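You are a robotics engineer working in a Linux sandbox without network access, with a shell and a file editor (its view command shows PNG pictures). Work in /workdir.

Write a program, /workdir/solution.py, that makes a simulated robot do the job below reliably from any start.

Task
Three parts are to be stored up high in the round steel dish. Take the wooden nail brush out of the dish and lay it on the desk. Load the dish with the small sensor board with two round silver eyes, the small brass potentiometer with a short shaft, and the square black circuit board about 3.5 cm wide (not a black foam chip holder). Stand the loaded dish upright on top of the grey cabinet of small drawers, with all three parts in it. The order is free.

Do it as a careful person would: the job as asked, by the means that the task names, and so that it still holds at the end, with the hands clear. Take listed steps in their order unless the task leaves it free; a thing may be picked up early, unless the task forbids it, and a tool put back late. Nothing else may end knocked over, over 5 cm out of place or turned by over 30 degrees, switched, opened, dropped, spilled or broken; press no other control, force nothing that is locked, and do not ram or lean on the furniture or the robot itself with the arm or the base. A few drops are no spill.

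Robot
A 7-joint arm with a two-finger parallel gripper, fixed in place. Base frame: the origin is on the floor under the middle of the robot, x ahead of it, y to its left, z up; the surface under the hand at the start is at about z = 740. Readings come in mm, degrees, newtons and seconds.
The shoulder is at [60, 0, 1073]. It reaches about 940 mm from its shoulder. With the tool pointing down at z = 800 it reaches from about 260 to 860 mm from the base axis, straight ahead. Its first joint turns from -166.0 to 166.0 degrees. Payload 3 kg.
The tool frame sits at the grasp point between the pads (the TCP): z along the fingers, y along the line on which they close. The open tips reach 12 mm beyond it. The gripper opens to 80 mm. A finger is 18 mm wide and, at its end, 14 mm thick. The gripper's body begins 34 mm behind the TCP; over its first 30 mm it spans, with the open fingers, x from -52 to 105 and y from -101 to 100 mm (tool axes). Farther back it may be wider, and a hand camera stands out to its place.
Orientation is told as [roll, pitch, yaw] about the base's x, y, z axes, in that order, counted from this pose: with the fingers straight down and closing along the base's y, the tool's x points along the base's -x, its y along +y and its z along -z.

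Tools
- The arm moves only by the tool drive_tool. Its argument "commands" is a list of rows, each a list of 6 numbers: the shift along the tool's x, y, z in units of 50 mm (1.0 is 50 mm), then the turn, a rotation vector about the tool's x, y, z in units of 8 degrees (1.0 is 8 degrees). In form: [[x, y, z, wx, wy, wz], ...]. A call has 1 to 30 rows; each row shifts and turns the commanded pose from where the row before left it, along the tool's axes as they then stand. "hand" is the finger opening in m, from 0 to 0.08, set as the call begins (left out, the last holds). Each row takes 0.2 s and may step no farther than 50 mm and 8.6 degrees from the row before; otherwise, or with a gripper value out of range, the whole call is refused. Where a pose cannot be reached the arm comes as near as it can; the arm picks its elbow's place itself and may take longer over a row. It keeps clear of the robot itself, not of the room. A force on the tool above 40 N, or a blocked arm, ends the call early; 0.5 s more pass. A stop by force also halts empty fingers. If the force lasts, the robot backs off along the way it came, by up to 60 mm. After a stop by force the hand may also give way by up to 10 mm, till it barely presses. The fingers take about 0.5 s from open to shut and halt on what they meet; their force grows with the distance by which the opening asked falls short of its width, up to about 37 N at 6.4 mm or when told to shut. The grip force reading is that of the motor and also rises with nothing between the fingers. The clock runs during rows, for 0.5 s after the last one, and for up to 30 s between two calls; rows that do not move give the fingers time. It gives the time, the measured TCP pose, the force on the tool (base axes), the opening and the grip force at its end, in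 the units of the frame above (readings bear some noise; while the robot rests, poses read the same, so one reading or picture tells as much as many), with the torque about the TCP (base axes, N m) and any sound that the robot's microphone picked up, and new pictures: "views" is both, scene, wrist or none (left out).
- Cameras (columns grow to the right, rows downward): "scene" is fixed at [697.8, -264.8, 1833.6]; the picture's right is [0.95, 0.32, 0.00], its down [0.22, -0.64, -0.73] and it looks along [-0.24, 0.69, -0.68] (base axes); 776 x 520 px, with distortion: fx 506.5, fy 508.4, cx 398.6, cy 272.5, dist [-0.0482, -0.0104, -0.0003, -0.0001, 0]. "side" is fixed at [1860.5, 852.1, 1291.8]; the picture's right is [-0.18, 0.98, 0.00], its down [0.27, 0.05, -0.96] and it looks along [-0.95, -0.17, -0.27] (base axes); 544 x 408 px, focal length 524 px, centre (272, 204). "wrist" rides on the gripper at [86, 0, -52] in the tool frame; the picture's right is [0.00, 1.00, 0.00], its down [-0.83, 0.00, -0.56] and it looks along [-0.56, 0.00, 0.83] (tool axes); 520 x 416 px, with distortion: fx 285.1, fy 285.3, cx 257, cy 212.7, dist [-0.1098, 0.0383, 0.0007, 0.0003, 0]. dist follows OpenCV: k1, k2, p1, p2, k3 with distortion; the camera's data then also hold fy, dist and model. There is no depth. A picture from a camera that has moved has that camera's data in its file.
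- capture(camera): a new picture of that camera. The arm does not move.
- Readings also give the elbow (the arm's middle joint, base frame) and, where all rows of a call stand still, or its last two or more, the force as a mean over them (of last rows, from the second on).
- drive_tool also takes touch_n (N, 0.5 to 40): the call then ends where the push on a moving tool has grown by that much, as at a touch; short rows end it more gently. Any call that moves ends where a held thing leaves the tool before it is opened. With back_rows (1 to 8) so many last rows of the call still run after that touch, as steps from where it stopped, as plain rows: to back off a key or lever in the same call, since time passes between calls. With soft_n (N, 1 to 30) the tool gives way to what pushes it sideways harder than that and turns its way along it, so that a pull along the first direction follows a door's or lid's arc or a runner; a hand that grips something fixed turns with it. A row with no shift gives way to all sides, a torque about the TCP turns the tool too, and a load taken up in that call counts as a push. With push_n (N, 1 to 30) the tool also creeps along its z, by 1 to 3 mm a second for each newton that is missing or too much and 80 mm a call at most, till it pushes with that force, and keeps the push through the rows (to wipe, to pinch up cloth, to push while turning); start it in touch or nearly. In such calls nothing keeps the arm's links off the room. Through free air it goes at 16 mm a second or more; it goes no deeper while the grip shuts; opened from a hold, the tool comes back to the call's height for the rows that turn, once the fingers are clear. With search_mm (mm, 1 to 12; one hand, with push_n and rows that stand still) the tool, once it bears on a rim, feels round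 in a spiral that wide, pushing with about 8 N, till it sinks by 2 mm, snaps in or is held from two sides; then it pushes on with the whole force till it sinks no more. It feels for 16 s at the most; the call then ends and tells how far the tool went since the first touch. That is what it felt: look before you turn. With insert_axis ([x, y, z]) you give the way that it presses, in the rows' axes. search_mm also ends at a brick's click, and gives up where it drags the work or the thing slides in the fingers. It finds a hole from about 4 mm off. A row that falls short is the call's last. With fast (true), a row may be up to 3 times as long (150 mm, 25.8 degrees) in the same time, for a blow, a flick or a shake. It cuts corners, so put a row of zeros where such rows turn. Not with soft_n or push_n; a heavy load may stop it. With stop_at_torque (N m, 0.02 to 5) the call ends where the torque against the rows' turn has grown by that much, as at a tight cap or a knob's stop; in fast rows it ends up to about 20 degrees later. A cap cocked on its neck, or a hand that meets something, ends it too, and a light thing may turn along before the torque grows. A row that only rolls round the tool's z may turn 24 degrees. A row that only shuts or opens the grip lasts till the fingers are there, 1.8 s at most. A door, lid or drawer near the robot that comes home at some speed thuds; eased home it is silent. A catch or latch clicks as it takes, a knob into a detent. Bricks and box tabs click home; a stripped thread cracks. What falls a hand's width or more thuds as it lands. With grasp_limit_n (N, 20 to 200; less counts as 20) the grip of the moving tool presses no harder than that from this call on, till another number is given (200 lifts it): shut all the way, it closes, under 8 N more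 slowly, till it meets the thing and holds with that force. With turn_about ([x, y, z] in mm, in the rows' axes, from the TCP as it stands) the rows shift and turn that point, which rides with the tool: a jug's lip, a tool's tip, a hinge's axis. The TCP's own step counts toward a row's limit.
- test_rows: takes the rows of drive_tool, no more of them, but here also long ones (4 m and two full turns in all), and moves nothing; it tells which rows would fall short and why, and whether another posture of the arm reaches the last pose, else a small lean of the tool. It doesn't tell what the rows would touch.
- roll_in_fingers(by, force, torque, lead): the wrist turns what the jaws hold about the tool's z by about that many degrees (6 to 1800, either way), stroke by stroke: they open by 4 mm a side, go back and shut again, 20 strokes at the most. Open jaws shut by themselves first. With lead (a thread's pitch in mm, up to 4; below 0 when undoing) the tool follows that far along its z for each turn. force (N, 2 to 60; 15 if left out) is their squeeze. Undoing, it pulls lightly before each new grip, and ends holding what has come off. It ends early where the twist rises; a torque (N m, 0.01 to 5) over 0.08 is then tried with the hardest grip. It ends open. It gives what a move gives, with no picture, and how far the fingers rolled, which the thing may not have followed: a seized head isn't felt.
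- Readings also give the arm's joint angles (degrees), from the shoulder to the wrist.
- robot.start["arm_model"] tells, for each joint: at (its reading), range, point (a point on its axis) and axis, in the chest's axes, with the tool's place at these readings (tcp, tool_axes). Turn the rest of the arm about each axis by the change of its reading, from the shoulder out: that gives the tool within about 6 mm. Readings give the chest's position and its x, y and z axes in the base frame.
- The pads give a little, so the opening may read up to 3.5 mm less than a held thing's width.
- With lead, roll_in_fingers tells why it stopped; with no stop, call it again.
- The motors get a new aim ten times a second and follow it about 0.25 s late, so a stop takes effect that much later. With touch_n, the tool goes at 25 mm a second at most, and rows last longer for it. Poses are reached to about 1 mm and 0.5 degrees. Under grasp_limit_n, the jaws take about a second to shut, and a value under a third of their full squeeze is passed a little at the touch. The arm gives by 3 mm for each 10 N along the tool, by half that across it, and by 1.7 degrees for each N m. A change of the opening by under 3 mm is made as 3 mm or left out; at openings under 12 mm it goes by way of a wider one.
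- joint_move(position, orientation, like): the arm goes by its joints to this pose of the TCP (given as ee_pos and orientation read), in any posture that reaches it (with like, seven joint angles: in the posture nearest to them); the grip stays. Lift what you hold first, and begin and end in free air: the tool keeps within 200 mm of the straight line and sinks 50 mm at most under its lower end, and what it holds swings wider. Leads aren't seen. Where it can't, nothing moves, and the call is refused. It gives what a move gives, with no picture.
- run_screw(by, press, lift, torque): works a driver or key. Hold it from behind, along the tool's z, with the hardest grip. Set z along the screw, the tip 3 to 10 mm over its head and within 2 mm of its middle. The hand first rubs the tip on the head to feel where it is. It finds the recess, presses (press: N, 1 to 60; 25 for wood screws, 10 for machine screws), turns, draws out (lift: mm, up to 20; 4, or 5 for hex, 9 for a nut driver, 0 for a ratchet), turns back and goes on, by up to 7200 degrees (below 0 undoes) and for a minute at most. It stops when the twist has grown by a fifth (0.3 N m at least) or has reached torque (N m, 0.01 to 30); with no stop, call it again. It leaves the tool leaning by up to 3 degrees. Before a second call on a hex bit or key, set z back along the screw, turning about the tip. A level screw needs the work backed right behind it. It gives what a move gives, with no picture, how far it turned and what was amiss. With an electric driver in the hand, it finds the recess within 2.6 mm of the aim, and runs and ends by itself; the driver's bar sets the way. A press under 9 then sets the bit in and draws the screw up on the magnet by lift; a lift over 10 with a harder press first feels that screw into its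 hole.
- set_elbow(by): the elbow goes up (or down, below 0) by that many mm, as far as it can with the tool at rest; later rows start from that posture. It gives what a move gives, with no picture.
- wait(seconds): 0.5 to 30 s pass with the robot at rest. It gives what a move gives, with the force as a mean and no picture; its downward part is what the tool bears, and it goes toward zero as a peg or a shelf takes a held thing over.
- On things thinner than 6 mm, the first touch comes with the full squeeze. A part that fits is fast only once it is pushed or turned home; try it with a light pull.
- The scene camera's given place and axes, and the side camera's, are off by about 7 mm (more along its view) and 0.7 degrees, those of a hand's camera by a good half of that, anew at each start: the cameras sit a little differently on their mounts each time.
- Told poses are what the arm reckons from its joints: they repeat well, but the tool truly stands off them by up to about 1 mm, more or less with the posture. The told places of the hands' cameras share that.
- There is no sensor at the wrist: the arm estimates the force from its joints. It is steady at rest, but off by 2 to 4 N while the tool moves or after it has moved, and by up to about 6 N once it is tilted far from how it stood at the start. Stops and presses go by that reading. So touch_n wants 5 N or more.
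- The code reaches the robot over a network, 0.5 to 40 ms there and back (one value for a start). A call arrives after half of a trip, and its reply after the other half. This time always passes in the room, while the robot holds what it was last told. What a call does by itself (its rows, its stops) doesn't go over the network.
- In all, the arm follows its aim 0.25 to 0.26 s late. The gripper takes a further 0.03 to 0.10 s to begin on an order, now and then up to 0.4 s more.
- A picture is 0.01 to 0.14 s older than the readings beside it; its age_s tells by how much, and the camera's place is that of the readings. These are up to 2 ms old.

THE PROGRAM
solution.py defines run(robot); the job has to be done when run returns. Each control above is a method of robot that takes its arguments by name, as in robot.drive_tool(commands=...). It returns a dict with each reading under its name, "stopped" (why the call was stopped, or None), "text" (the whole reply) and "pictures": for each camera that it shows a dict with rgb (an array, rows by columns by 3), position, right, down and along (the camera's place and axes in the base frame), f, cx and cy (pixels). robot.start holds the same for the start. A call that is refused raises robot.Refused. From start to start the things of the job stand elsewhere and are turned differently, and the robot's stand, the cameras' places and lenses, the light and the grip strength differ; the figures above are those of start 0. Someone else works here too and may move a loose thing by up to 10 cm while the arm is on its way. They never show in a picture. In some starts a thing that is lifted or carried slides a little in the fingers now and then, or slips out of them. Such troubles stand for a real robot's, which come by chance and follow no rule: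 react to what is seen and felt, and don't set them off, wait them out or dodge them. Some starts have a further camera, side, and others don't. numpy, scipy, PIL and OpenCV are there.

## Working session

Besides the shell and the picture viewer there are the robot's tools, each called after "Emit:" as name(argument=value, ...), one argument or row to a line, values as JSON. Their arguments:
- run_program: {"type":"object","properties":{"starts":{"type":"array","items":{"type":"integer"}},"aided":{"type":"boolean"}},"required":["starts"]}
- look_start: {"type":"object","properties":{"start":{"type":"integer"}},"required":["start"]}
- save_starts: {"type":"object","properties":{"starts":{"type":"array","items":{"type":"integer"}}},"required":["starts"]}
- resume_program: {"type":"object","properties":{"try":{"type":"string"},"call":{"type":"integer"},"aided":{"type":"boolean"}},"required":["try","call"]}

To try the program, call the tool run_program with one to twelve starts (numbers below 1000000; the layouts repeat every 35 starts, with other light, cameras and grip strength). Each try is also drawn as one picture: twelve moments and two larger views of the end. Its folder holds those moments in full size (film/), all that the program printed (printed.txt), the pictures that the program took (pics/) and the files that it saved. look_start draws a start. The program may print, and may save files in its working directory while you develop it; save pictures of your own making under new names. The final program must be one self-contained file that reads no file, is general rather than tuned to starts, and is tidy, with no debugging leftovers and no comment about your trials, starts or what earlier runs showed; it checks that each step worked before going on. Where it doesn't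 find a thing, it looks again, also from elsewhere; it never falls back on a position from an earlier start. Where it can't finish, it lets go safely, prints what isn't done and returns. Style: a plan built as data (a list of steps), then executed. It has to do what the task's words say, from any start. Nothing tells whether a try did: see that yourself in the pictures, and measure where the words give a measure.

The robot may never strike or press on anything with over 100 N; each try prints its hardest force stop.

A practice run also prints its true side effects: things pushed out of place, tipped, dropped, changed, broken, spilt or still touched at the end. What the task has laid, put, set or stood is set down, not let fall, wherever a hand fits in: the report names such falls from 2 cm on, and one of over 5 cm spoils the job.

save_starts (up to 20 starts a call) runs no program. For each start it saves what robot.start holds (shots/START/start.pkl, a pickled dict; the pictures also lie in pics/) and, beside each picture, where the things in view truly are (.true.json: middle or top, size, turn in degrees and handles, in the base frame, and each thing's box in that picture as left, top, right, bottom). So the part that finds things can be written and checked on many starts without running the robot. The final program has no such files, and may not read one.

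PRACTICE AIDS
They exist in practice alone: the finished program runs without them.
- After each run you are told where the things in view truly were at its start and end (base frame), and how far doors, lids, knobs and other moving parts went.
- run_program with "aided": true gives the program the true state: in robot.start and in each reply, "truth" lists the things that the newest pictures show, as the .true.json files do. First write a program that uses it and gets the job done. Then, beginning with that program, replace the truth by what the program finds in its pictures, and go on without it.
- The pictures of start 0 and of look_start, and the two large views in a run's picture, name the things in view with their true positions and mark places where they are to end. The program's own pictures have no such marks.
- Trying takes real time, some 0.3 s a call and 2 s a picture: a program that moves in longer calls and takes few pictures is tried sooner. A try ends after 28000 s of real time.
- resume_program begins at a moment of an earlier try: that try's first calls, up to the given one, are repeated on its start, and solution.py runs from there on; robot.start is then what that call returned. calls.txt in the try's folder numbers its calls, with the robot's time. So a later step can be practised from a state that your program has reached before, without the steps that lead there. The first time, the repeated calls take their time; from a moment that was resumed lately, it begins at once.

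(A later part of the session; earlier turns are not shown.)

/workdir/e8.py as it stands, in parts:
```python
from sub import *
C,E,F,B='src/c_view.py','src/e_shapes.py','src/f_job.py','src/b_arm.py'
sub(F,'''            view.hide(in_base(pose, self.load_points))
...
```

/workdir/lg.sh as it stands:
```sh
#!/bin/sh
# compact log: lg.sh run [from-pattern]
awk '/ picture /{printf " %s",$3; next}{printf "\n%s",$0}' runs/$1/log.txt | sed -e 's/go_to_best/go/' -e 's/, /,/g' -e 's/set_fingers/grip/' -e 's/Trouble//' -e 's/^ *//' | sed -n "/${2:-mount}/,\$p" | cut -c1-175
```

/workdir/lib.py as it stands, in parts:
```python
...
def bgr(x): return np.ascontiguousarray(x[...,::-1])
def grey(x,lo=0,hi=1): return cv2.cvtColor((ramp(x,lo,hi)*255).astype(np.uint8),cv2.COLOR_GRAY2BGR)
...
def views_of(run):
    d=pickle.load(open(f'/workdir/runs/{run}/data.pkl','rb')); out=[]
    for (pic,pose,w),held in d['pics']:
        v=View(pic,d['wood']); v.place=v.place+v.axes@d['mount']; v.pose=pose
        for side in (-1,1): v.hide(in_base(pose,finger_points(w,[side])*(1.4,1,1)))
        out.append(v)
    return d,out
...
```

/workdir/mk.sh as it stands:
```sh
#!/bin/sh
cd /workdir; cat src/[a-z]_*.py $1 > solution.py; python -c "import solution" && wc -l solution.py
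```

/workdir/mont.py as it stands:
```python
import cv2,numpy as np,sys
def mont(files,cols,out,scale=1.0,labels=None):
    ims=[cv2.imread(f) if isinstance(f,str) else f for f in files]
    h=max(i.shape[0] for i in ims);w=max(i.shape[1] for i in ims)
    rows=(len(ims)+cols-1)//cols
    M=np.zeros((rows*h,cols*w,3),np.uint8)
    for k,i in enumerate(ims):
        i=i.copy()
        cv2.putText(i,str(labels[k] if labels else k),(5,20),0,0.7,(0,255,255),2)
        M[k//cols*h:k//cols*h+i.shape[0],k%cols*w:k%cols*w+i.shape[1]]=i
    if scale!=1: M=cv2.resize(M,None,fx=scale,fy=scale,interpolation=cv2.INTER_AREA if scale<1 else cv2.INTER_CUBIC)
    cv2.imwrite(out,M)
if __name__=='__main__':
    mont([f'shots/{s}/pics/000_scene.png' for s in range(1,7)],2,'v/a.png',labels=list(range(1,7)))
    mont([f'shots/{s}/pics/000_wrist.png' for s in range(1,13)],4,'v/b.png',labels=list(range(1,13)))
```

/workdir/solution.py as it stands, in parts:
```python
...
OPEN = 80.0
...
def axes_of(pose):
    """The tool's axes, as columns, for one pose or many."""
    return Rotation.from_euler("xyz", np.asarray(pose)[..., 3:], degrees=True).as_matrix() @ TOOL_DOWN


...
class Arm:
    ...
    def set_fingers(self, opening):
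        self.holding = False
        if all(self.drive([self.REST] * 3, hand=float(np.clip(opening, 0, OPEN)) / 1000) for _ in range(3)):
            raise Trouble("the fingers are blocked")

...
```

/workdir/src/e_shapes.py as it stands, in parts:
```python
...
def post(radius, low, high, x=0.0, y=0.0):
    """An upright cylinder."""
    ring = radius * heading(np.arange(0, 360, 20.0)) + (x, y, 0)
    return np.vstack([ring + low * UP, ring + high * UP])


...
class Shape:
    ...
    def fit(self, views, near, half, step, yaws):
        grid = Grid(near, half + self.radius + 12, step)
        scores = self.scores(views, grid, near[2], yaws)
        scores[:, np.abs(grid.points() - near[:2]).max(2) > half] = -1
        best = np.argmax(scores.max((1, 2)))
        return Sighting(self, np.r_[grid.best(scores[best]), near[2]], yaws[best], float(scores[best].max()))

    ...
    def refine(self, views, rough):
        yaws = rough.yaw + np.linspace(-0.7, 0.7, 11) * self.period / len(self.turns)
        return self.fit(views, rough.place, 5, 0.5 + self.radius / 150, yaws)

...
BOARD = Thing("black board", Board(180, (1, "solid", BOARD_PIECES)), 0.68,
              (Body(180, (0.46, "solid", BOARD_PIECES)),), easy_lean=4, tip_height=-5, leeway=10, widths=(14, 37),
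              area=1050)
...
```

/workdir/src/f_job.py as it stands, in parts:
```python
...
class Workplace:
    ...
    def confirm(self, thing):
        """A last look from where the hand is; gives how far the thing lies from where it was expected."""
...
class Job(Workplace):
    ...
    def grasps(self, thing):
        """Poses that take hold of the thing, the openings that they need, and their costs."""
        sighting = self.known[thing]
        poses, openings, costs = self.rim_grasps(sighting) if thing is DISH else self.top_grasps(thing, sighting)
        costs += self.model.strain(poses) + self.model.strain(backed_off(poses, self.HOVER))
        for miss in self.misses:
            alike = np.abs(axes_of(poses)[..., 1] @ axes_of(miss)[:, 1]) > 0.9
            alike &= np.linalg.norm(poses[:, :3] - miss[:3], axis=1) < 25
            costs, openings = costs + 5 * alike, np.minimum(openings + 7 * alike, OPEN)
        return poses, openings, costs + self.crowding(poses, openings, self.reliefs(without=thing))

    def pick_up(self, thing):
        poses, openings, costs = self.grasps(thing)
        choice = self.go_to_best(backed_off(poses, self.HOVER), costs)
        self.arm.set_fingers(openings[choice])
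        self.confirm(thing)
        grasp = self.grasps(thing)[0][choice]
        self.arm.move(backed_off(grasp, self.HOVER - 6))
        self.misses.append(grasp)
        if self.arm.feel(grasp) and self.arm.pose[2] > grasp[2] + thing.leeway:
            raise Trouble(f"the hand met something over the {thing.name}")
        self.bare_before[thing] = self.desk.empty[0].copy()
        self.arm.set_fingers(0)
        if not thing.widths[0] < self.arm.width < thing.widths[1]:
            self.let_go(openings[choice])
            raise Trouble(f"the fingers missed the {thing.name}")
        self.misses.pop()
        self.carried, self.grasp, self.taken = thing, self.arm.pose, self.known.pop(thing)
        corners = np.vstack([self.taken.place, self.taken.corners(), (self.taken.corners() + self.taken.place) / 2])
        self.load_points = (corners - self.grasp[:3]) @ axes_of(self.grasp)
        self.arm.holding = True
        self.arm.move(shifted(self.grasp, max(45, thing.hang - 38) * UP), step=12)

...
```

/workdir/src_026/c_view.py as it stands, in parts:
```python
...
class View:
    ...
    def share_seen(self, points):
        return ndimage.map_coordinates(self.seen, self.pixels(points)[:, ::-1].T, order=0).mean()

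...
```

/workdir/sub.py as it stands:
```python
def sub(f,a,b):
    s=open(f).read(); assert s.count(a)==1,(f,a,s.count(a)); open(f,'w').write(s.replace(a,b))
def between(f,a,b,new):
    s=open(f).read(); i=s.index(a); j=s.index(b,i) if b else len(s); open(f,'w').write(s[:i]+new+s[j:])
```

Emit:
run_program(
  starts=[111,113,114,115,116,117,118,119],
)

```text
start 111: the program ran to its end; ended at 337 s after 186 calls; force stops 0; side effects: none; picture: runs/028_start111/film.png
truly, at the start (base frame, mm): nail brush middle [390.0, -150.0, 771.0], turned -90.0 degrees; electronics desk top [500.0, -430.0, 740.0], turned -90.0 degrees; distance sensor middle [451.0, -470.0, 747.0], turned 140.0 degrees; parts dish top [390.0, -150.0, 754.0], turned -90.0 degrees; brass potentiometer middle [327.0, -483.0, 748.0], turned 139.0 degrees; stepper driver board middle [400.0, -288.0, 744.0], turned -14.0 degrees; steel parts dish middle [390.0, -150.0, 761.0], turned -90.0 degrees; small parts cabinet top top [885.0, 60.0, 1040.0], turned -90.0 degrees
truly, at the end (base frame, mm): nail brush middle [390.0, -605.0, 757.0], turned -90.0 degrees; electronics desk top [500.0, -430.0, 740.0], turned -90.0 degrees; distance sensor middle [873.0, 58.0, 1061.0], turned 63.0 degrees; parts dish top [888.0, 52.0, 1054.0], turned -167.0 degrees; brass potentiometer middle [906.0, 66.0, 1063.0], turned -69.0 degrees; stepper driver board middle [900.0, 29.0, 1058.0], turned -65.0 degrees; steel parts dish middle [888.0, 52.0, 1061.0], turned -167.0 degrees; small parts cabinet top top [885.0, 60.0, 1040.0], turned -90.0 degrees; driver chip middle [892.0, 31.0, 1061.0], turned -65.0 degrees; brass potentiometer shaft middle [914.0, 58.0, 1058.0], turned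 to 0.0 degrees (shut 0.0, open 300.0); top third small parts cabinet drawer middle [880.0, 11.0, 988.0], slid to 0.0 (shut 0.0, open 125.0); trimmer middle [832.0, 39.0, 975.0], turned -100.0 degrees; top second small parts cabinet drawer middle [880.0, 108.0, 988.0], slid to 0.0 (shut 0.0, open 125.0); trimmer middle [832.0, 12.0, 975.0], turned -82.0 degrees; brass spacer middle [830.0, 136.0, 978.0], turned -90.0 degrees; spare relay middle [832.0, 177.0, 978.0], turned -96.0 degrees
truly, parts that move: top second small parts cabinet drawer slides from 0 (shut) to 125 (open) mm: 0 at the start, 0 to 0 on the way, 0 at the end; top third small parts cabinet drawer slides from 0 (shut) to 125 (open) mm: 0 at the start, 0 to 0 on the way, 0 at the end; top left small parts cabinet drawer slides from 0 (shut) to 125 (open) mm: 0 at the start, 0 to 0 on the way, 0 at the end; top right small parts cabinet drawer slides from 0 (shut) to 125 (open) mm: 0 at the start, 0 to 0 on the way, 0 at the end; voltage dial turns from 0 (shut) to 270 (open) degrees: 0 at the start, 0 to 0 on the way, 0 at the end; supply power key slides from 0 (shut) to 2 (open) mm: -0 at the start, -0 to -0 on the way, -0 at the end; second right small parts cabinet drawer slides from 0 (shut) to 125 (open) mm: 0 at the start, 0 to 0 on the way, 0 at the end; heat dial turns from 0 (shut) to 270 (open) degrees: 0 at the start, 0 to 0 on the way, 0 at the end
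Done: the brush lies on the desk and the loaded dish stands on the cabinet.

start 113: the program ran to its end; ended at 365 s after 207 calls; force stops 0; side effects: none; picture: runs/028_start113/film.png
truly, at the start (base frame, mm): nail brush middle [340.0, -200.0, 771.0], turned -90.0 degrees; electronics desk top [450.0, -480.0, 740.0], turned -90.0 degrees; distance sensor middle [430.0, -499.0, 747.0], turned 36.0 degrees; parts dish top [340.0, -200.0, 754.0], turned -90.0 degrees; brass potentiometer middle [483.0, -549.0, 748.0], turned 94.0 degrees; stepper driver board middle [238.0, -639.0, 744.0], turned -113.0 degrees; steel parts dish middle [340.0, -200.0, 761.0], turned -90.0 degrees; small parts cabinet top top [835.0, 10.0, 1040.0], turned -90.0 degrees; trimmer middle [782.0, -67.0, 975.0], turned -93.0 degrees; top right small parts cabinet drawer middle [830.0, -136.0, 988.0], slid to 0.0 (shut 0.0, open 125.0)
truly, at the end (base frame, mm): nail brush middle [316.0, -419.0, 757.0], turned -91.0 degrees; electronics desk top [450.0, -480.0, 740.0], turned -90.0 degrees; distance sensor middle [848.0, 23.0, 1061.0], turned -149.0 degrees; parts dish top [831.0, 9.0, 1054.0], turned 104.0 degrees; brass potentiometer middle [830.0, -25.0, 1063.0], turned -91.0 degrees; stepper driver board middle [805.0, 29.0, 1058.0], turned 145.0 degrees; steel parts dish middle [831.0, 9.0, 1061.0], turned 104.0 degrees; small parts cabinet top top [835.0, 10.0, 1040.0], turned -90.0 degrees; black jumper cap middle [796.0, 37.0, 1061.0], turned 145.0 degrees; driver chip middle [812.0, 31.0, 1061.0], turned 145.0 degrees; brass potentiometer shaft middle [834.0, -35.0, 1058.0], turned to 0.0 degrees (shut 0.0, open 300.0); top second small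 parts cabinet drawer middle [830.0, 58.0, 988.0], slid to 0.0 (shut 0.0, open 125.0); top third small parts cabinet drawer middle [830.0, -39.0, 988.0], slid to 0.0 (shut 0.0, open 125.0); top left small parts cabinet drawer middle [830.0, 155.0, 988.0], slid to 0.0 (shut 0.0, open 125.0); top right small parts cabinet drawer middle [830.0, -136.0, 988.0], slid to 0.0 (shut 0.0, open 125.0); second second small parts cabinet drawer middle [830.0, 58.0, 915.0], slid to 0.0 (shut 0.0, open 125.0)
truly, parts that move: top right small parts cabinet drawer slides from 0 (shut) to 125 (open) mm: 0 at the start, 0 to 0 on the way, 0 at the end; top second small parts cabinet drawer slides from 0 (shut) to 125 (open) mm: 0 at the start, 0 to 0 on the way, 0 at the end; top left small parts cabinet drawer slides from 0 (shut) to 125 (open) mm: 0 at the start, 0 to 0 on the way, 0 at the end; top third small parts cabinet drawer slides from 0 (shut) to 125 (open) mm: 0 at the start, 0 to 0 on the way, 0 at the end; second right small parts cabinet drawer slides from 0 (shut) to 125 (open) mm: 0 at the start, 0 to 0 on the way, 0 at the end; second third small parts cabinet drawer slides from 0 (shut) to 125 (open) mm: 0 at the start, 0 to 0 on the way, 0 at the end; fan rotor turns from 0 (shut) to 360 (open) degrees: 0 at the start, 0 to 0 on the way, 0 at the end; heat dial turns from 0 (shut) to 270 (open) degrees: 0 at the start, 0 to 0 on the way, 0 at the end
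Trying to put the potentiometer in the dish: the potentiometer is no longer where it was.
Done: the brush lies on the desk and the loaded dish stands on the cabinet.

start 114: the program ran to its end; ended at 338 s after 191 calls; force stops 0; side effects: none; picture: runs/028_start114/film.png
truly, at the start (base frame, mm): nail brush middle [340.0, -200.0, 771.0], turned -90.0 degrees; electronics desk top [450.0, -480.0, 740.0], turned -90.0 degrees; distance sensor middle [291.0, -520.0, 747.0], turned 67.0 degrees; parts dish top [340.0, -200.0, 754.0], turned -90.0 degrees; brass potentiometer middle [438.0, -303.0, 748.0], turned -104.0 degrees; stepper driver board middle [233.0, -568.0, 744.0], turned -24.0 degrees; steel parts dish middle [340.0, -200.0, 761.0], turned -90.0 degrees; small parts cabinet top top [835.0, 10.0, 1040.0], turned -90.0 degrees
truly, at the end (base frame, mm): nail brush middle [365.0, -654.0, 757.0], turned -91.0 degrees; electronics desk top [450.0, -480.0, 740.0], turned -90.0 degrees; distance sensor middle [836.0, 4.0, 1061.0], turned 58.0 degrees; parts dish top [835.0, 3.0, 1054.0], turned -144.0 degrees; brass potentiometer middle [828.0, -41.0, 1062.0], turned 1.0 degrees; stepper driver board middle [864.0, -10.0, 1058.0], turned -17.0 degrees; steel parts dish middle [835.0, 3.0, 1061.0], turned -144.0 degrees; small parts cabinet top top [835.0, 10.0, 1040.0], turned -90.0 degrees; brass potentiometer shaft middle [839.0, -36.0, 1062.0], turned to 0.0 degrees (shut 0.0, open 300.0); driver chip middle [858.0, -14.0, 1061.0], turned -17.0 degrees; top third small parts cabinet drawer middle [830.0, -39.0, 988.0], slid to 0.0 (shut 0.0, open 125.0); top second small parts cabinet drawer middle [830.0,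 58.0, 988.0], slid to 0.0 (shut 0.0, open 125.0); top right small parts cabinet drawer middle [830.0, -136.0, 988.0], slid to 0.0 (shut 0.0, open 125.0); top left small parts cabinet drawer middle [830.0, 155.0, 988.0], slid to 0.0 (shut 0.0, open 125.0); second third small parts cabinet drawer middle [830.0, -39.0, 915.0], slid to 0.0 (shut 0.0, open 125.0); second second small parts cabinet drawer middle [830.0, 58.0, 915.0], slid to 0.0 (shut 0.0, open 125.0)
truly, parts that move: top second small parts cabinet drawer slides from 0 (shut) to 125 (open) mm: 0 at the start, 0 to 0 on the way, 0 at the end; top left small parts cabinet drawer slides from 0 (shut) to 125 (open) mm: 0 at the start, 0 to 0 on the way, 0 at the end; top third small parts cabinet drawer slides from 0 (shut) to 125 (open) mm: 0 at the start, 0 to 0 on the way, 0 at the end; top right small parts cabinet drawer slides from 0 (shut) to 125 (open) mm: 0 at the start, 0 to 0 on the way, 0 at the end; fan rotor turns from 0 (shut) to 360 (open) degrees: 0 at the start, 0 to 0 on the way, 0 at the end; heat dial turns from 0 (shut) to 270 (open) degrees: 0 at the start, 0 to 0 on the way, 0 at the end; voltage dial turns from 0 (shut) to 270 (open) degrees: 0 at the start, 0 to 0 on the way, 0 at the end; station power key slides from 0 (shut) to 2 (open) mm: -0 at the start, -0 to -0 on the way, -0 at the end
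Trying to put the sensor board in the dish: it slipped out of the fingers.
Done: the brush lies on the desk and the loaded dish stands on the cabinet.

start 115: the program ran to its end; ended at 314 s after 192 calls; force stops 0; side effects: stepper driver board was let fall 5 cm into its place; picture: runs/028_start115/film.png
truly, at the start (base frame, mm): nail brush middle [200.0, 390.0, 771.0], turned 0.0 degrees; electronics desk top [480.0, 500.0, 740.0], turned 0.0 degrees; distance sensor middle [575.0, 315.0, 747.0], turned 3.0 degrees; parts dish top [200.0, 390.0, 754.0], turned 0.0 degrees; brass potentiometer middle [326.0, 324.0, 748.0], turned 162.0 degrees; stepper driver board middle [509.0, 315.0, 744.0], turned 46.0 degrees; steel parts dish middle [200.0, 390.0, 761.0], turned 0.0 degrees; small parts cabinet top top [-10.0, 885.0, 1040.0], turned 0.0 degrees
truly, at the end (base frame, mm): nail brush middle [414.0, 401.0, 757.0], turned -1.0 degrees; electronics desk top [480.0, 500.0, 740.0], turned 0.0 degrees; distance sensor middle [223.0, 386.0, 761.0], turned -110.0 degrees; parts dish top [200.0, 390.0, 754.0], turned 0.0 degrees; brass potentiometer middle [326.0, 324.0, 748.0], turned 162.0 degrees; stepper driver board middle [352.0, 386.0, 744.0], turned 37.0 degrees; steel parts dish middle [200.0, 390.0, 761.0], turned 0.0 degrees; small parts cabinet top top [-10.0, 885.0, 1040.0], turned 0.0 degrees; driver chip middle [352.0, 379.0, 747.0], turned 37.0 degrees; brass potentiometer shaft middle [314.0, 323.0, 748.0], turned to 0.0 degrees (shut 0.0, open 300.0); soldering iron middle [414.0, 556.0, 780.0], turned 0.0 degrees; iron stand middle [428.0, 555.0, 763.0], turned 0.0 degrees; LED lamp board middle [200.0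, 555.0, 749.0], turned 0.0 degrees; supply lead plug middle [181.0, 563.0, 768.0], turned 0.0 degrees; iron cord middle [325.0, 633.0, 751.0]; tin of brass wool middle [435.0, 640.0, 755.0], turned 0.0 degrees
truly, parts that move: top second small parts cabinet drawer slides from 0 (shut) to 125 (open) mm: 0 at the start, 0 to 0 on the way, 0 at the end; top left small parts cabinet drawer slides from 0 (shut) to 125 (open) mm: 0 at the start, 0 to 0 on the way, 0 at the end; top third small parts cabinet drawer slides from 0 (shut) to 125 (open) mm: 0 at the start, 0 to 0 on the way, 0 at the end; second second small parts cabinet drawer slides from 0 (shut) to 125 (open) mm: 0 at the start, 0 to 0 on the way, 0 at the end; second left small parts cabinet drawer slides from 0 (shut) to 125 (open) mm: 0 at the start, 0 to 0 on the way, 0 at the end; second third small parts cabinet drawer slides from 0 (shut) to 125 (open) mm: 0 at the start, 0 to 0 on the way, 0 at the end; top right small parts cabinet drawer slides from 0 (shut) to 125 (open) mm: 0 at the start, 0 to 0 on the way, 0 at the end; third second small parts cabinet drawer slides from 0 (shut) to 125 (open) mm: 0 at the start, 0 to 0 on the way, 0 at the end
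Trying to put the black board in the dish: it slipped out of the fingers.
Trying to put the black board in the dish: the black board is no longer where it was.
Trying to put the black board in the dish: the black board is no longer where it was.
Trying to put the black board in the dish: the black board is no longer where it was.
Trying to put the black board in the dish: the black board is no longer where it was.
Trying to put the black board in the dish: the black board is no longer where it was.
Trying to put the black board in the dish: the black board is no longer where it was.
Trying to put the black board in the dish: the black board is no longer where it was.
Not done: put the black board in the dish; put the potentiometer in the dish; see that nothing is spilt; stand the dish on the cabinet; check the dish on the cabinet.

start 116: the program ran to its end; ended at 361 s after 191 calls; force stops 0; side effects: none; picture: runs/028_start116/film.png
truly, at the start (base frame, mm): nail brush middle [200.0, 390.0, 771.0], turned 0.0 degrees; electronics desk top [480.0, 500.0, 740.0], turned 0.0 degrees; distance sensor middle [594.0, 366.0, 747.0], turned 166.0 degrees; parts dish top [200.0, 390.0, 754.0], turned 0.0 degrees; brass potentiometer middle [604.0, 425.0, 748.0], turned -118.0 degrees; stepper driver board middle [560.0, 269.0, 744.0], turned -121.0 degrees; steel parts dish middle [200.0, 390.0, 761.0], turned 0.0 degrees; small parts cabinet top top [-10.0, 885.0, 1040.0], turned 0.0 degrees; trimmer middle [11.0, 832.0, 975.0], turned -10.0 degrees; trimmer middle [38.0, 832.0, 975.0], turned 8.0 degrees; trimmer middle [67.0, 832.0, 975.0], turned -3.0 degrees; spare relay middle [-127.0, 831.0, 978.0], turned -6.0 degrees; spare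 relay middle [-156.0, 831.0, 978.0], turned 7.0 degrees; top third small parts cabinet drawer middle [39.0, 880.0, 988.0], slid to 0.0 (shut 0.0, open 125.0); top second small parts cabinet drawer middle [-58.0, 880.0, 988.0], slid to 0.0 (shut 0.0, open 125.0); trimmer middle [53.0, 876.0, 975.0], turned -2.0 degrees
truly, at the end (base frame, mm): nail brush middle [435.0, 401.0, 757.0], turned 0.0 degrees; electronics desk top [480.0, 500.0, 740.0], turned 0.0 degrees; distance sensor middle [-20.0, 873.0, 1061.0], turned 110.0 degrees; parts dish top [-6.0, 883.0, 1054.0], turned -70.0 degrees; brass potentiometer middle [-13.0, 911.0, 1062.0], turned 11.0 degrees; stepper driver board middle [19.0, 886.0, 1058.0], turned 169.0 degrees; steel parts dish middle [-6.0, 883.0, 1061.0], turned -70.0 degrees; small parts cabinet top top [-10.0, 885.0, 1040.0], turned 0.0 degrees; driver chip middle [25.0, 891.0, 1061.0], turned 169.0 degrees; brass potentiometer shaft middle [-3.0, 918.0, 1062.0], turned to 0.0 degrees (shut 0.0, open 300.0); brass spacer middle [-30.0, 830.0, 978.0], turned -6.0 degrees; trimmer middle [11.0, 832.0, 975.0], turned -10.0 degrees; top third small parts cabinet drawer middle [39.0, 880.0, 988.0], slid to 0.0 (shut 0.0, open 125.0); trimmer middle [38.0, 832.0, 975.0], turned 8.0 degrees; brass spacer middle [-58.0, 830.0, 978.0], turned 0.0 degrees; top second small parts cabinet drawer middle [-58.0, 880.0, 988.0], slid to 0.0 (shut 0.0, open 125.0)
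truly, parts that move: top third small parts cabinet drawer slides from 0 (shut) to 125 (open) mm: 0 at the start, 0 to 0 on the way, 0 at the end; top second small parts cabinet drawer slides from 0 (shut) to 125 (open) mm: 0 at the start, 0 to 0 on the way, 0 at the end; top left small parts cabinet drawer slides from 0 (shut) to 125 (open) mm: 0 at the start, 0 to 0 on the way, 0 at the end; top right small parts cabinet drawer slides from 0 (shut) to 125 (open) mm: 0 at the start, 0 to 0 on the way, 0 at the end; second right small parts cabinet drawer slides from 0 (shut) to 125 (open) mm: 0 at the start, 0 to 0 on the way, 0 at the end; supply power key slides from 0 (shut) to 2 (open) mm: -0 at the start, -0 to -0 on the way, -0 at the end; heat dial turns from 0 (shut) to 270 (open) degrees: 0 at the start, 0 to 0 on the way, 0 at the end; station power key slides from 0 (shut) to 2 (open) mm: -0 at the start, -0 to -0 on the way, -0 at the end
Done: the brush lies on the desk and the loaded dish stands on the cabinet.

start 117: the program ran to its end; ended at 377 s after 203 calls; force stops 0; side effects: none; picture: runs/028_start117/film.png
truly, at the start (base frame, mm): nail brush middle [300.0, 390.0, 771.0], turned 0.0 degrees; electronics desk top [580.0, 500.0, 740.0], turned 0.0 degrees; distance sensor middle [570.0, 321.0, 747.0], turned 158.0 degrees; parts dish top [300.0, 390.0, 754.0], turned 0.0 degrees; brass potentiometer middle [711.0, 384.0, 748.0], turned -128.0 degrees; stepper driver board middle [804.0, 302.0, 744.0], turned -46.0 degrees; steel parts dish middle [300.0, 390.0, 761.0], turned 0.0 degrees; small parts cabinet top top [90.0, 885.0, 1040.0], turned 0.0 degrees
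truly, at the end (base frame, mm): nail brush middle [603.0, 425.0, 757.0], turned 1.0 degrees; electronics desk top [580.0, 500.0, 740.0], turned 0.0 degrees; distance sensor middle [109.0, 871.0, 1061.0], turned -113.0 degrees; parts dish top [90.0, 880.0, 1054.0], turned 109.0 degrees; brass potentiometer middle [88.0, 904.0, 1062.0], turned 111.0 degrees; stepper driver board middle [61.0, 878.0, 1058.0], turned 3.0 degrees; steel parts dish middle [90.0, 880.0, 1061.0], turned 109.0 degrees; small parts cabinet top top [90.0, 885.0, 1040.0], turned 0.0 degrees; driver chip middle [56.0, 872.0, 1061.0], turned 3.0 degrees; brass potentiometer shaft middle [80.0, 913.0, 1062.0], turned to 0.0 degrees (shut 0.0, open 300.0); brass spacer middle [70.0, 830.0, 978.0], turned -6.0 degrees; brass spacer middle [42.0, 830.0, 978.0], turned 0.0 degrees; trimmer middle [111.0, 832.0, 975.0], turned -10.0 degrees; top second small parts cabinet drawer middle [42.0, 880.0, 988.0], slid to 0.0 (shut 0.0, open 125.0); trimmer middle [138.0, 832.0, 975.0], turned 8.0 degrees; top third small parts cabinet drawer middle [139.0, 880.0, 988.0], slid to 0.0 (shut 0.0, open 125.0)
truly, parts that move: top second small parts cabinet drawer slides from 0 (shut) to 125 (open) mm: 0 at the start, 0 to 0 on the way, 0 at the end; top left small parts cabinet drawer slides from 0 (shut) to 125 (open) mm: 0 at the start, 0 to 0 on the way, 0 at the end; top third small parts cabinet drawer slides from 0 (shut) to 125 (open) mm: 0 at the start, 0 to 0 on the way, 0 at the end; second second small parts cabinet drawer slides from 0 (shut) to 125 (open) mm: 0 at the start, 0 to 0 on the way, 0 at the end; second left small parts cabinet drawer slides from 0 (shut) to 125 (open) mm: 0 at the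 start, 0 to 0 on the way, 0 at the end; second third small parts cabinet drawer slides from 0 (shut) to 125 (open) mm: 0 at the start, 0 to 0 on the way, 0 at the end; top right small parts cabinet drawer slides from 0 (shut) to 125 (open) mm: 0 at the start, 0 to 0 on the way, 0 at the end; third second small parts cabinet drawer slides from 0 (shut) to 125 (open) mm: 0 at the start, 0 to 0 on the way, 0 at the end
Trying to put the potentiometer in the dish: it slipped out of the fingers.
Done: the brush lies on the desk and the loaded dish stands on the cabinet.

start 118: the program ran to its end; ended at 351 s after 200 calls; force stops 0; side effects: none; picture: runs/028_start118/film.png
truly, at the start (base frame, mm): nail brush middle [250.0, 390.0, 771.0], turned 0.0 degrees; electronics desk top [530.0, 500.0, 740.0], turned 0.0 degrees; distance sensor middle [515.0, 473.0, 747.0], turned 19.0 degrees; parts dish top [250.0, 390.0, 754.0], turned 0.0 degrees; brass potentiometer middle [292.0, 491.0, 748.0], turned 97.0 degrees; stepper driver board middle [512.0, 316.0, 744.0], turned -98.0 degrees; steel parts dish middle [250.0, 390.0, 761.0], turned 0.0 degrees; small parts cabinet top top [40.0, 885.0, 1040.0], turned 0.0 degrees
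truly, at the end (base frame, mm): nail brush middle [656.0, 402.0, 757.0], turned 0.0 degrees; electronics desk top [530.0, 500.0, 740.0], turned 0.0 degrees; distance sensor middle [42.0, 866.0, 1061.0], turned -160.0 degrees; parts dish top [39.0, 878.0, 1054.0], turned 121.0 degrees; brass potentiometer middle [7.0, 891.0, 1063.0], turned -28.0 degrees; stepper driver board middle [35.0, 907.0, 1058.0], turned 104.0 degrees; steel parts dish middle [39.0, 878.0, 1061.0], turned 121.0 degrees; small parts cabinet top top [40.0, 885.0, 1040.0], turned 0.0 degrees; brass potentiometer shaft middle [19.0, 889.0, 1062.0], turned to 0.0 degrees (shut 0.0, open 300.0); driver chip middle [42.0, 904.0, 1061.0], turned 104.0 degrees; brass spacer middle [20.0, 830.0, 978.0], turned -6.0 degrees; trimmer middle [61.0, 832.0, 975.0], turned -10.0 degrees; brass spacer middle [-8.0, 830.0, 978.0], turned 0.0 degrees; trimmer middle [88.0, 832.0, 975.0], turned 8.0 degrees; top third small parts cabinet drawer middle [89.0, 880.0, 988.0], slid to 0.0 (shut 0.0, open 125.0); top second small parts cabinet drawer middle [-8.0, 880.0, 988.0], slid to 0.0 (shut 0.0, open 125.0)
truly, parts that move: top third small parts cabinet drawer slides from 0 (shut) to 125 (open) mm: 0 at the start, 0 to 0 on the way, 0 at the end; top second small parts cabinet drawer slides from 0 (shut) to 125 (open) mm: 0 at the start, 0 to 0 on the way, 0 at the end; top right small parts cabinet drawer slides from 0 (shut) to 125 (open) mm: 0 at the start, 0 to 0 on the way, 0 at the end; top left small parts cabinet drawer slides from 0 (shut) to 125 (open) mm: 0 at the start, 0 to 0 on the way, 0 at the end; second third small parts cabinet drawer slides from 0 (shut) to 125 (open) mm: 0 at the start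, 0 to 0 on the way, 0 at the end; second second small parts cabinet drawer slides from 0 (shut) to 125 (open) mm: 0 at the start, 0 to 0 on the way, 0 at the end; supply power key slides from 0 (shut) to 2 (open) mm: -0 at the start, -0 to -0 on the way, -0 at the end; second right small parts cabinet drawer slides from 0 (shut) to 125 (open) mm: 0 at the start, 0 to 0 on the way, 0 at the end
Done: the brush lies on the desk and the loaded dish stands on the cabinet.

start 119: the program ran to its end; ended at 336 s after 181 calls; force stops 0; side effects: none; picture: runs/028_start119/film.png
truly, at the start (base frame, mm): nail brush middle [200.0, 390.0, 771.0], turned 0.0 degrees; electronics desk top [480.0, 500.0, 740.0], turned 0.0 degrees; distance sensor middle [619.0, 455.0, 747.0], turned 168.0 degrees; parts dish top [200.0, 390.0, 754.0], turned 0.0 degrees; brass potentiometer middle [497.0, 294.0, 748.0], turned -165.0 degrees; stepper driver board middle [604.0, 335.0, 744.0], turned -57.0 degrees; steel parts dish middle [200.0, 390.0, 761.0], turned 0.0 degrees; small parts cabinet top top [-10.0, 885.0, 1040.0], turned 0.0 degrees
truly, at the end (base frame, mm): nail brush middle [411.0, 400.0, 757.0], turned 0.0 degrees; electronics desk top [480.0, 500.0, 740.0], turned 0.0 degrees; distance sensor middle [-29.0, 888.0, 1061.0], turned 70.0 degrees; parts dish top [-15.0, 886.0, 1054.0], turned -97.0 degrees; brass potentiometer middle [-6.0, 926.0, 1062.0], turned 179.0 degrees; stepper driver board middle [9.0, 879.0, 1058.0], turned 164.0 degrees; steel parts dish middle [-15.0, 886.0, 1061.0], turned -97.0 degrees; small parts cabinet top top [-10.0, 885.0, 1040.0], turned 0.0 degrees; driver chip middle [15.0, 884.0, 1061.0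], turned 164.0 degrees; brass potentiometer shaft middle [-17.0, 921.0, 1058.0], turned to 0.0 degrees (shut 0.0, open 300.0); brass spacer middle [-30.0, 830.0, 978.0], turned -6.0 degrees; brass spacer middle [-58.0, 830.0, 978.0], turned 0.0 degrees; brass spacer middle [-86.0, 830.0, 978.0], turned 0.0 degrees; top second small parts cabinet drawer middle [-58.0, 880.0, 988.0], slid to 0.0 (shut 0.0, open 125.0); trimmer middle [11.0, 832.0, 975.0], turned -10.0 degrees; spare relay middle [-127.0, 831.0, 978.0], turned -6.0 degrees
truly, parts that move: top second small parts cabinet drawer slides from 0 (shut) to 125 (open) mm: 0 at the start, 0 to 0 on the way, 0 at the end; top third small parts cabinet drawer slides from 0 (shut) to 125 (open) mm: 0 at the start, 0 to 0 on the way, 0 at the end; top left small parts cabinet drawer slides from 0 (shut) to 125 (open) mm: 0 at the start, 0 to 0 on the way, 0 at the end; second second small parts cabinet drawer slides from 0 (shut) to 125 (open) mm: 0 at the start, 0 to 0 on the way, 0 at the end; top right small parts cabinet drawer slides from 0 (shut) to 125 (open) mm: 0 at the start, 0 to 0 on the way, 0 at the end; second third small parts cabinet drawer slides from 0 (shut) to 125 (open) mm: 0 at the start, 0 to 0 on the way, 0 at the end; second left small parts cabinet drawer slides from 0 (shut) to 125 (open) mm: 0 at the start, 0 to 0 on the way, 0 at the end; supply power key slides from 0 (shut) to 2 (open) mm: -0 at the start, -0 to -0 on the way, -0 at the end
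Done: the brush lies on the desk and the loaded dish stands on the cabinet.
```

```bash
cd /workdir; ./lg.sh 028_start115 "guesses black board" | head -32; cat runs/028_start115/printed.txt | head -5; ls runs/028_start115
```

```text
178.1 guesses black board [[692,676],[510,316],[732,678],[-36,622]]
189.3 go [635,646,873,0,24,209] cost 2.4 q [44,67,11,48,-25,44,-148] #20
189.3 spot black board None
193.5 go [632,643,992,0,24,209] cost 0.3 q [45,57,10,50,-20,52,-151] #21
193.5 spot black board None
198.8 go [459,316,879,0,18,179] cost 0.8 q [43,10,-6,142,-37,16,-108] #22
198.8 spot black board ([509,315,740],46,0.89)
206.7 go [510,316,805,0,0,46] cost 0.1 q [47,27,-11,126,10,27,-19]
207.8 grip 50 -> 50.5 #23
207.8 confirm black board [0.7,0.0,0.0] ([509,315,740],46,0.88)
215.6 feel True at [510.0,315.6,752.1] aim [509.4,315.3,747.0] F [-0.4,-1.0,3.2] w 50.5
216.9 grip 0 -> 33.0
218.4 route_to via [[509,316,831],[175,380,831]]
225.7 STOP drive_tool {} | stopped in row 10: the held thing left the tool; the commanded pose is now the measured on | 
225.7 move RAISED ('it slipped out of the fingers') [327,385,831,0,0,36] [66,14,-10,144,6,22,15] stopped in row 10: the held thing left the tool; the commanded pose is now the
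225.7 go RAISED ('it slipped out of the fingers') [327,385,831,0,0,36] [66,14,-10,144,6,22,15] stopped in row 10: the held thing left the tool; the commanded pose is now the m
229.6 go [377,425,873,0,24,37] cost 0.2 q [60,26,-9,112,10,67,8] #24
229.6 spot black board ([352,386,740],38,0.86)
239.5 go [352,386,805,0,0,218] cost 0.5 q [30,21,20,139,-20,22,-150]
240.9 grip 50 -> 50.2 #25
240.9 confirm RAISED ('the black board is no longer where it was') [352,386,805,0,0,218] [30,21,20,139,-20,22,-151] None
246.5 go [307,372,931,0,18,197] cost 1.6 q [31,-8,26,155,-24,20,-118] #26
246.5 spot black board ([351,386,740],34,0.81)
251.2 go [352,386,805,0,0,214] cost 0.4 q [26,22,24,139,-24,22,-144]
252.3 grip 50 -> 50.2 #27
252.3 confirm RAISED ('the black board is no longer where it was') [352,386,805,0,0,214] [26,22,24,139,-24,22,-144] None
258.3 go [290,407,874,0,24,161] cost 1.2 q [50,8,14,142,-47,36,-57] #28
258.3 spot black board ([351,387,740],38,0.85)
264.6 go [352,387,805,0,0,218] cost 0.5 q [39,20,12,140,-12,21,-156]
265.8 grip 50 -> 50.2 #29
265.8 confirm RAISED ('the black board is no longer where it was') [352,387,805,0,0,218] [39,20,12,140,-12,21,-156] None
269.7 go [332,374,886,0,6,215] cost 1.7 q [40,4,13,148,-7,23,-155] #30
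Trying to put the black board in the dish: it slipped out of the fingers.
Trying to put the black board in the dish: the black board is no longer where it was.
Trying to put the black board in the dish: the black board is no longer where it was.
Trying to put the black board in the dish: the black board is no longer where it was.
Trying to put the black board in the dish: the black board is no longer where it was.
calls.txt
data.pkl
film
film.png
log.txt
pics
printed.txt
solution.py
```

```bash
cd /workdir; cat > t19.py <<'EOF'
from lib import *
d,vs=views_of('028_start115')
L=[]
for i in (23,24,25,27):
    v=vs[i]; p=np.array([352,386,740.]) if i>23 else np.array([509,315,740.])
    L.append(bgr(v.rgb)); L.append(grey(v.looks['solid']*v.seen))
    yaws=(38 if i>23 else 46)+np.arange(-18,19,6.0)
    for sh in (BOARD.shape,)+BOARD.fallen:
        r=sh.refine([v],sh.fit([v],p,26,2.0,yaws)); print(i,r.place,r.yaw,round(r.score,2), v.share_seen(p+post(0.8*sh.radius,0,sh.height)))
mont(L,4,'v/a.png',0.6)
EOF
python t19.py
```

```text
23 [509. 315. 740.] 47.68 0.88 1.0
23 [509. 315. 740.] 47.68 0.41 1.0
24 [352. 386. 740.] 36.32 0.86 1.0
24 [352. 386. 740.] 36.32 0.39 1.0
25 [347.3443651 384.        740.       ] 38.0 0.43 1.0
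25 [347.3443651 384.        740.       ] 38.0 0.2 1.0
27 [348. 384. 740.] 39.68 0.42 1.0
27 [348. 384. 740.] 39.68 0.19 1.0
```

View /workdir/v/a.png

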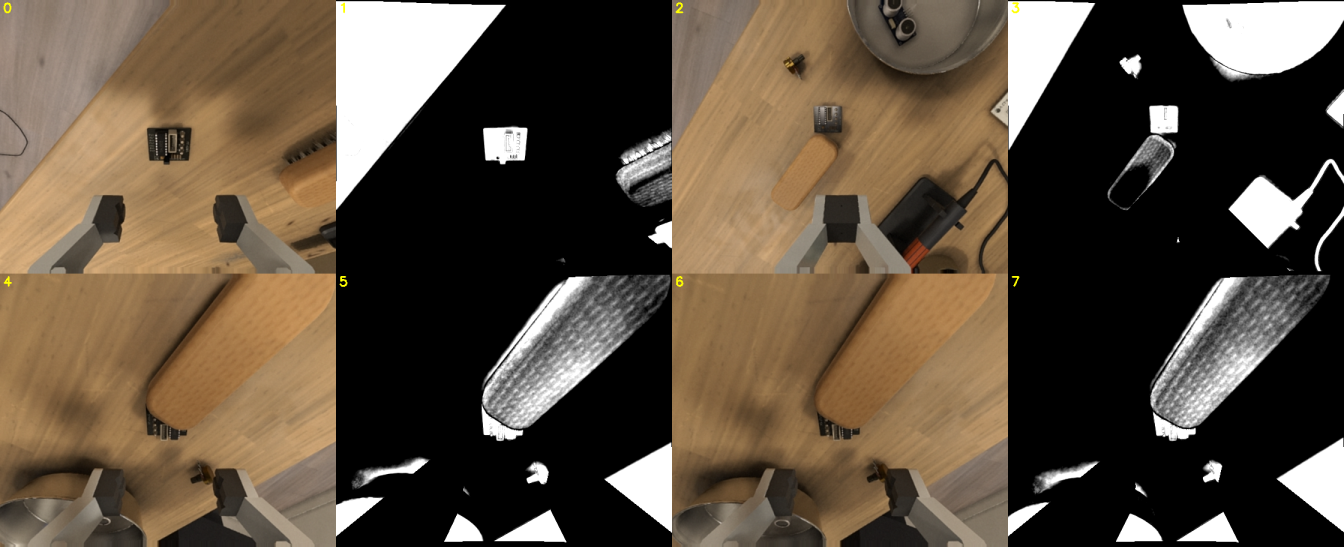

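```bash
cd /workdir; for f in runs/0{1[2-9],26,27,28}_*/log.txt; do awk -v f=$f '/spot dish/{d=$4 $5} / set_fingers 0 /{t=$1; w=$5} /confirm/{c=$3 " " $4} /(move|feel) RAISED.*slipped/{print f, c, "w",w,"dt", $1-t, $2, $10 $11 $12, "dish", d}' $f; done | sed 's/runs.//; s/.log.txt//' | cut -c1-140
```

```text
012_start0 nail brush w 35.5 dt 4 move [341,410,814, dish ([197,389,
013_start0 black board w 21.6 dt 5.4 move [542,368,838, dish ([200,390,
014_start2 black board w 21.4 dt 8.1 move [393,410,849, dish ([299,392,
016_start32 nail brush w 35.5 dt 6.6 move [840,-122,823, dish ([811,-304,
019_start49 nail brush w 35.8 dt 9.9 move [396,407,823, dish ([199,391,
019_start49 black board w 33.0 dt 8.4 move [371,420,831, dish ([200,393,
019_start53 sensor board w 13.0 dt 4.6 move [350,468,809, dish ([197,389,
019_start53 black board w 32.8 dt 1.4 move [324,430,795, dish ([199,393,
019_start55 nail brush w 35.8 dt 1.7 move [202,390,823, dish ([196,392,
019_start55 potentiometer [0.6, w 21.4 dt 6.6 move [500,458,808, dish ([196,392,
019_start55 potentiometer [1.4, w 21.4 dt 8.9 move [364,464,815, dish ([196,392,
019_start58 nail brush w 35.5 dt 42.6 move [365,-560,845, dish ([392,-248,
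026_start105 nail brush w 35.5 dt 1.4 move [196,391,829, dish ([197,391,
026_start105 potentiometer [-2.6, w 21.3 dt 7.6 move [579,390,833, dish ([199,393,
026_start105 dish [1.0, w 2.7 dt 3.1 move [266,411,883, dish ([199,393,
026_start106 sensor board w 18.9 dt 6.5 move [628,441,830, dish ([298,390,
026_start106 sensor board w 40.8 dt 1.4 move [652,463,798, dish ([298,390,
028_start114 dish [-4.0, w 43.9 dt 12.5 feel [318,-205,814, dish ([344,-198,
028_start115 black board w 33.0 dt 8.8 move [327,385,831, dish ([198,388,
028_start117 potentiometer [0.6, w 21.2 dt 9.9 move [394,395,834, dish ([301,390,
```

```bash
cd /workdir; ./lg.sh 028_start114 "guesses sensor board" | head -24; grep -n "heard\|thud" runs/028_start11[457]/calls.txt runs/028_start11[457]/log.txt | cut -c1-260 | head; for r in 028_start115 028_start114; do ls runs/$r/film | tr '\n' ' '; echo; done; grep -n -B2 -A2 "left the tool" runs/028_start115/calls.txt | cut -c1-250
```

```text
140.6 guesses sensor board [[286,-520],[506,-222],[508,-180],[630,-696]]
147.4 go [297,-471,886,0,18,78] cost 0.5 q [-21,14,-40,141,-11,15,-126] #16
147.4 spot sensor board ([289,-519,740],158,0.88)
154.0 go [289,-518,811,0,0,-22] cost 0.0 q [-48,29,-17,123,16,30,-55]
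155.1 grip 61 -> 60.7 #17
155.1 confirm sensor board [-1.3,-0.7,0.0] ([288,-519,740],158,0.83)
163.3 feel False at [288.0,-519.5,753.4] aim [288.1,-519.4,753.5] F [-1.0,-1.1,1.5] w 60.7
164.7 grip 0 -> 43.9
174.0 go [322,-205,832,0,10,18] cost -2.6 q [-20,-1,-18,164,-20,24,-37] #18
174.0 confirm dish [-4.0,1.0,0.0] ([340,-197,740],-18,0.57)
177.2 STOP drive_tool {'touch_n': 6.5} | stopped in row 6: the held thing left the tool; the commanded pose is now the measured one | 
177.2 feel RAISED ('it slipped out of the fingers') [318,-205,814,0,10,18] [-21,3,-18,164,-22,20,-35] stopped in row 6: the held thing left the tool; the commanded pose is now
179.9 go [379,-189,881,0,24,16] cost 0.2 q [-15,0,-10,148,-19,52,-26] #19
179.9 spot sensor board None
182.9 go [382,-187,1001,0,24,15] cost 0.2 q [-14,-14,-9,143,-18,71,-29] #20
182.9 spot sensor board None
187.1 go [292,-213,967,0,6,19] cost 0.6 q [-32,-32,-10,165,-13,50,-50] #21
187.1 spot dish ([344,-200,740],0,0.78)
187.1 contents 1524 new 1524
187.1 guesses black board [[230,-570],[630,-738],[630,-698],[578,-32]]
193.3 go [293,-552,874,0,24,17] cost 0.2 q [-46,28,-18,112,-21,48,-63] #22
193.3 spot black board ([233,-568,740],156,0.88)
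199.4 go [233,-568,806,0,0,-24] cost 0.0 q [-62,32,-11,117,11,32,-57]
200.9 grip 50 -> 50.4 #23
00_0s.png 01_18s.png 02_35s.png 03_66s.png 04_92s.png 05_113s.png 06_129s.png 07_162s.png 08_191s.png 09_229s.png 10_268s.png 11_314s.png 
00_0s.png 01_18s.png 02_41s.png 03_75s.png 04_101s.png 05_122s.png 06_145s.png 07_174s.png 08_208s.png 09_244s.png 10_295s.png 11_338s.png 
```

```bash
cd /workdir; python - <<'EOF'
from sub import sub
f='src/f_job.py'
sub(f,'''            alike = np.abs(axes_of(poses)[..., 1] @ axes_of(miss)[:, 1]) > 0.9
            alike &= np.linalg.norm(poses[:, :3] - miss[:3], axis=1) < 25
            costs, openings = costs + 5 * alike, np.minimum(openings + 7 * alike, OPEN)
''','''            near = np.linalg.norm(poses[:, :3] - miss[:3], axis=1) < 25
            likeness = near * (axes_of(poses)[..., 1] @ axes_of(miss)[:, 1])
            same, mirrored = likeness > 0.9, likeness < -0.9
            costs, openings = costs + 7 * same + 4 * mirrored, np.minimum(openings + 7 * (same | mirrored), OPEN)
''')
sub(f,'''        self.arm.set_fingers(openings[choice])
        self.confirm(thing)
''','''        self.misses.append(poses[choice])
        self.arm.set_fingers(openings[choice])
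        self.confirm(thing)
''')
sub(f,'''        self.misses.append(grasp)
''','')
sub(f,'''        """Poses that take hold of the thing, the openings that they need, and their costs."""''','''        """Poses that take hold of the thing, the openings that they need, and their costs, higher where one failed."""''')
EOF
./mk.sh debug.py; awk 'length>120' solution.py | head -3 | cut -c1-80; grep -n "" runs/028_start115/calls.txt | awk -F'[ :]+' '{print}' | sed -n '128,142p' | cut -c1-150
```

```text
1239 solution.py
            _say(_J[0], name, 'RAISED', repr(e), _r(_J[0].arm.pose), _r(_J[0].ar
_S = lambda s: None if s is None else (_r(s.place), round(float(s.yaw)), round(s
_wrap(Workplace, 'contents', lambda j, o: (_REC.append(('cover', len(_PICS) - 1,
128:128 240.9 s drive_tool
129:129 240.9 s capture
130:130 242.3 s set_elbow
131:131 243.2 s drive_tool
132:132 243.7 s test_rows
133:133 245.7 s drive_tool
134:134 246.5 s set_elbow
135:135 246.5 s capture
136:136 248.6 s test_rows
137:137 250.4 s drive_tool
138:138 251.2 s set_elbow
139:139 252.3 s drive_tool
140:140 252.4 s capture
141:141 253.9 s set_elbow
142:142 254.8 s drive_tool
```

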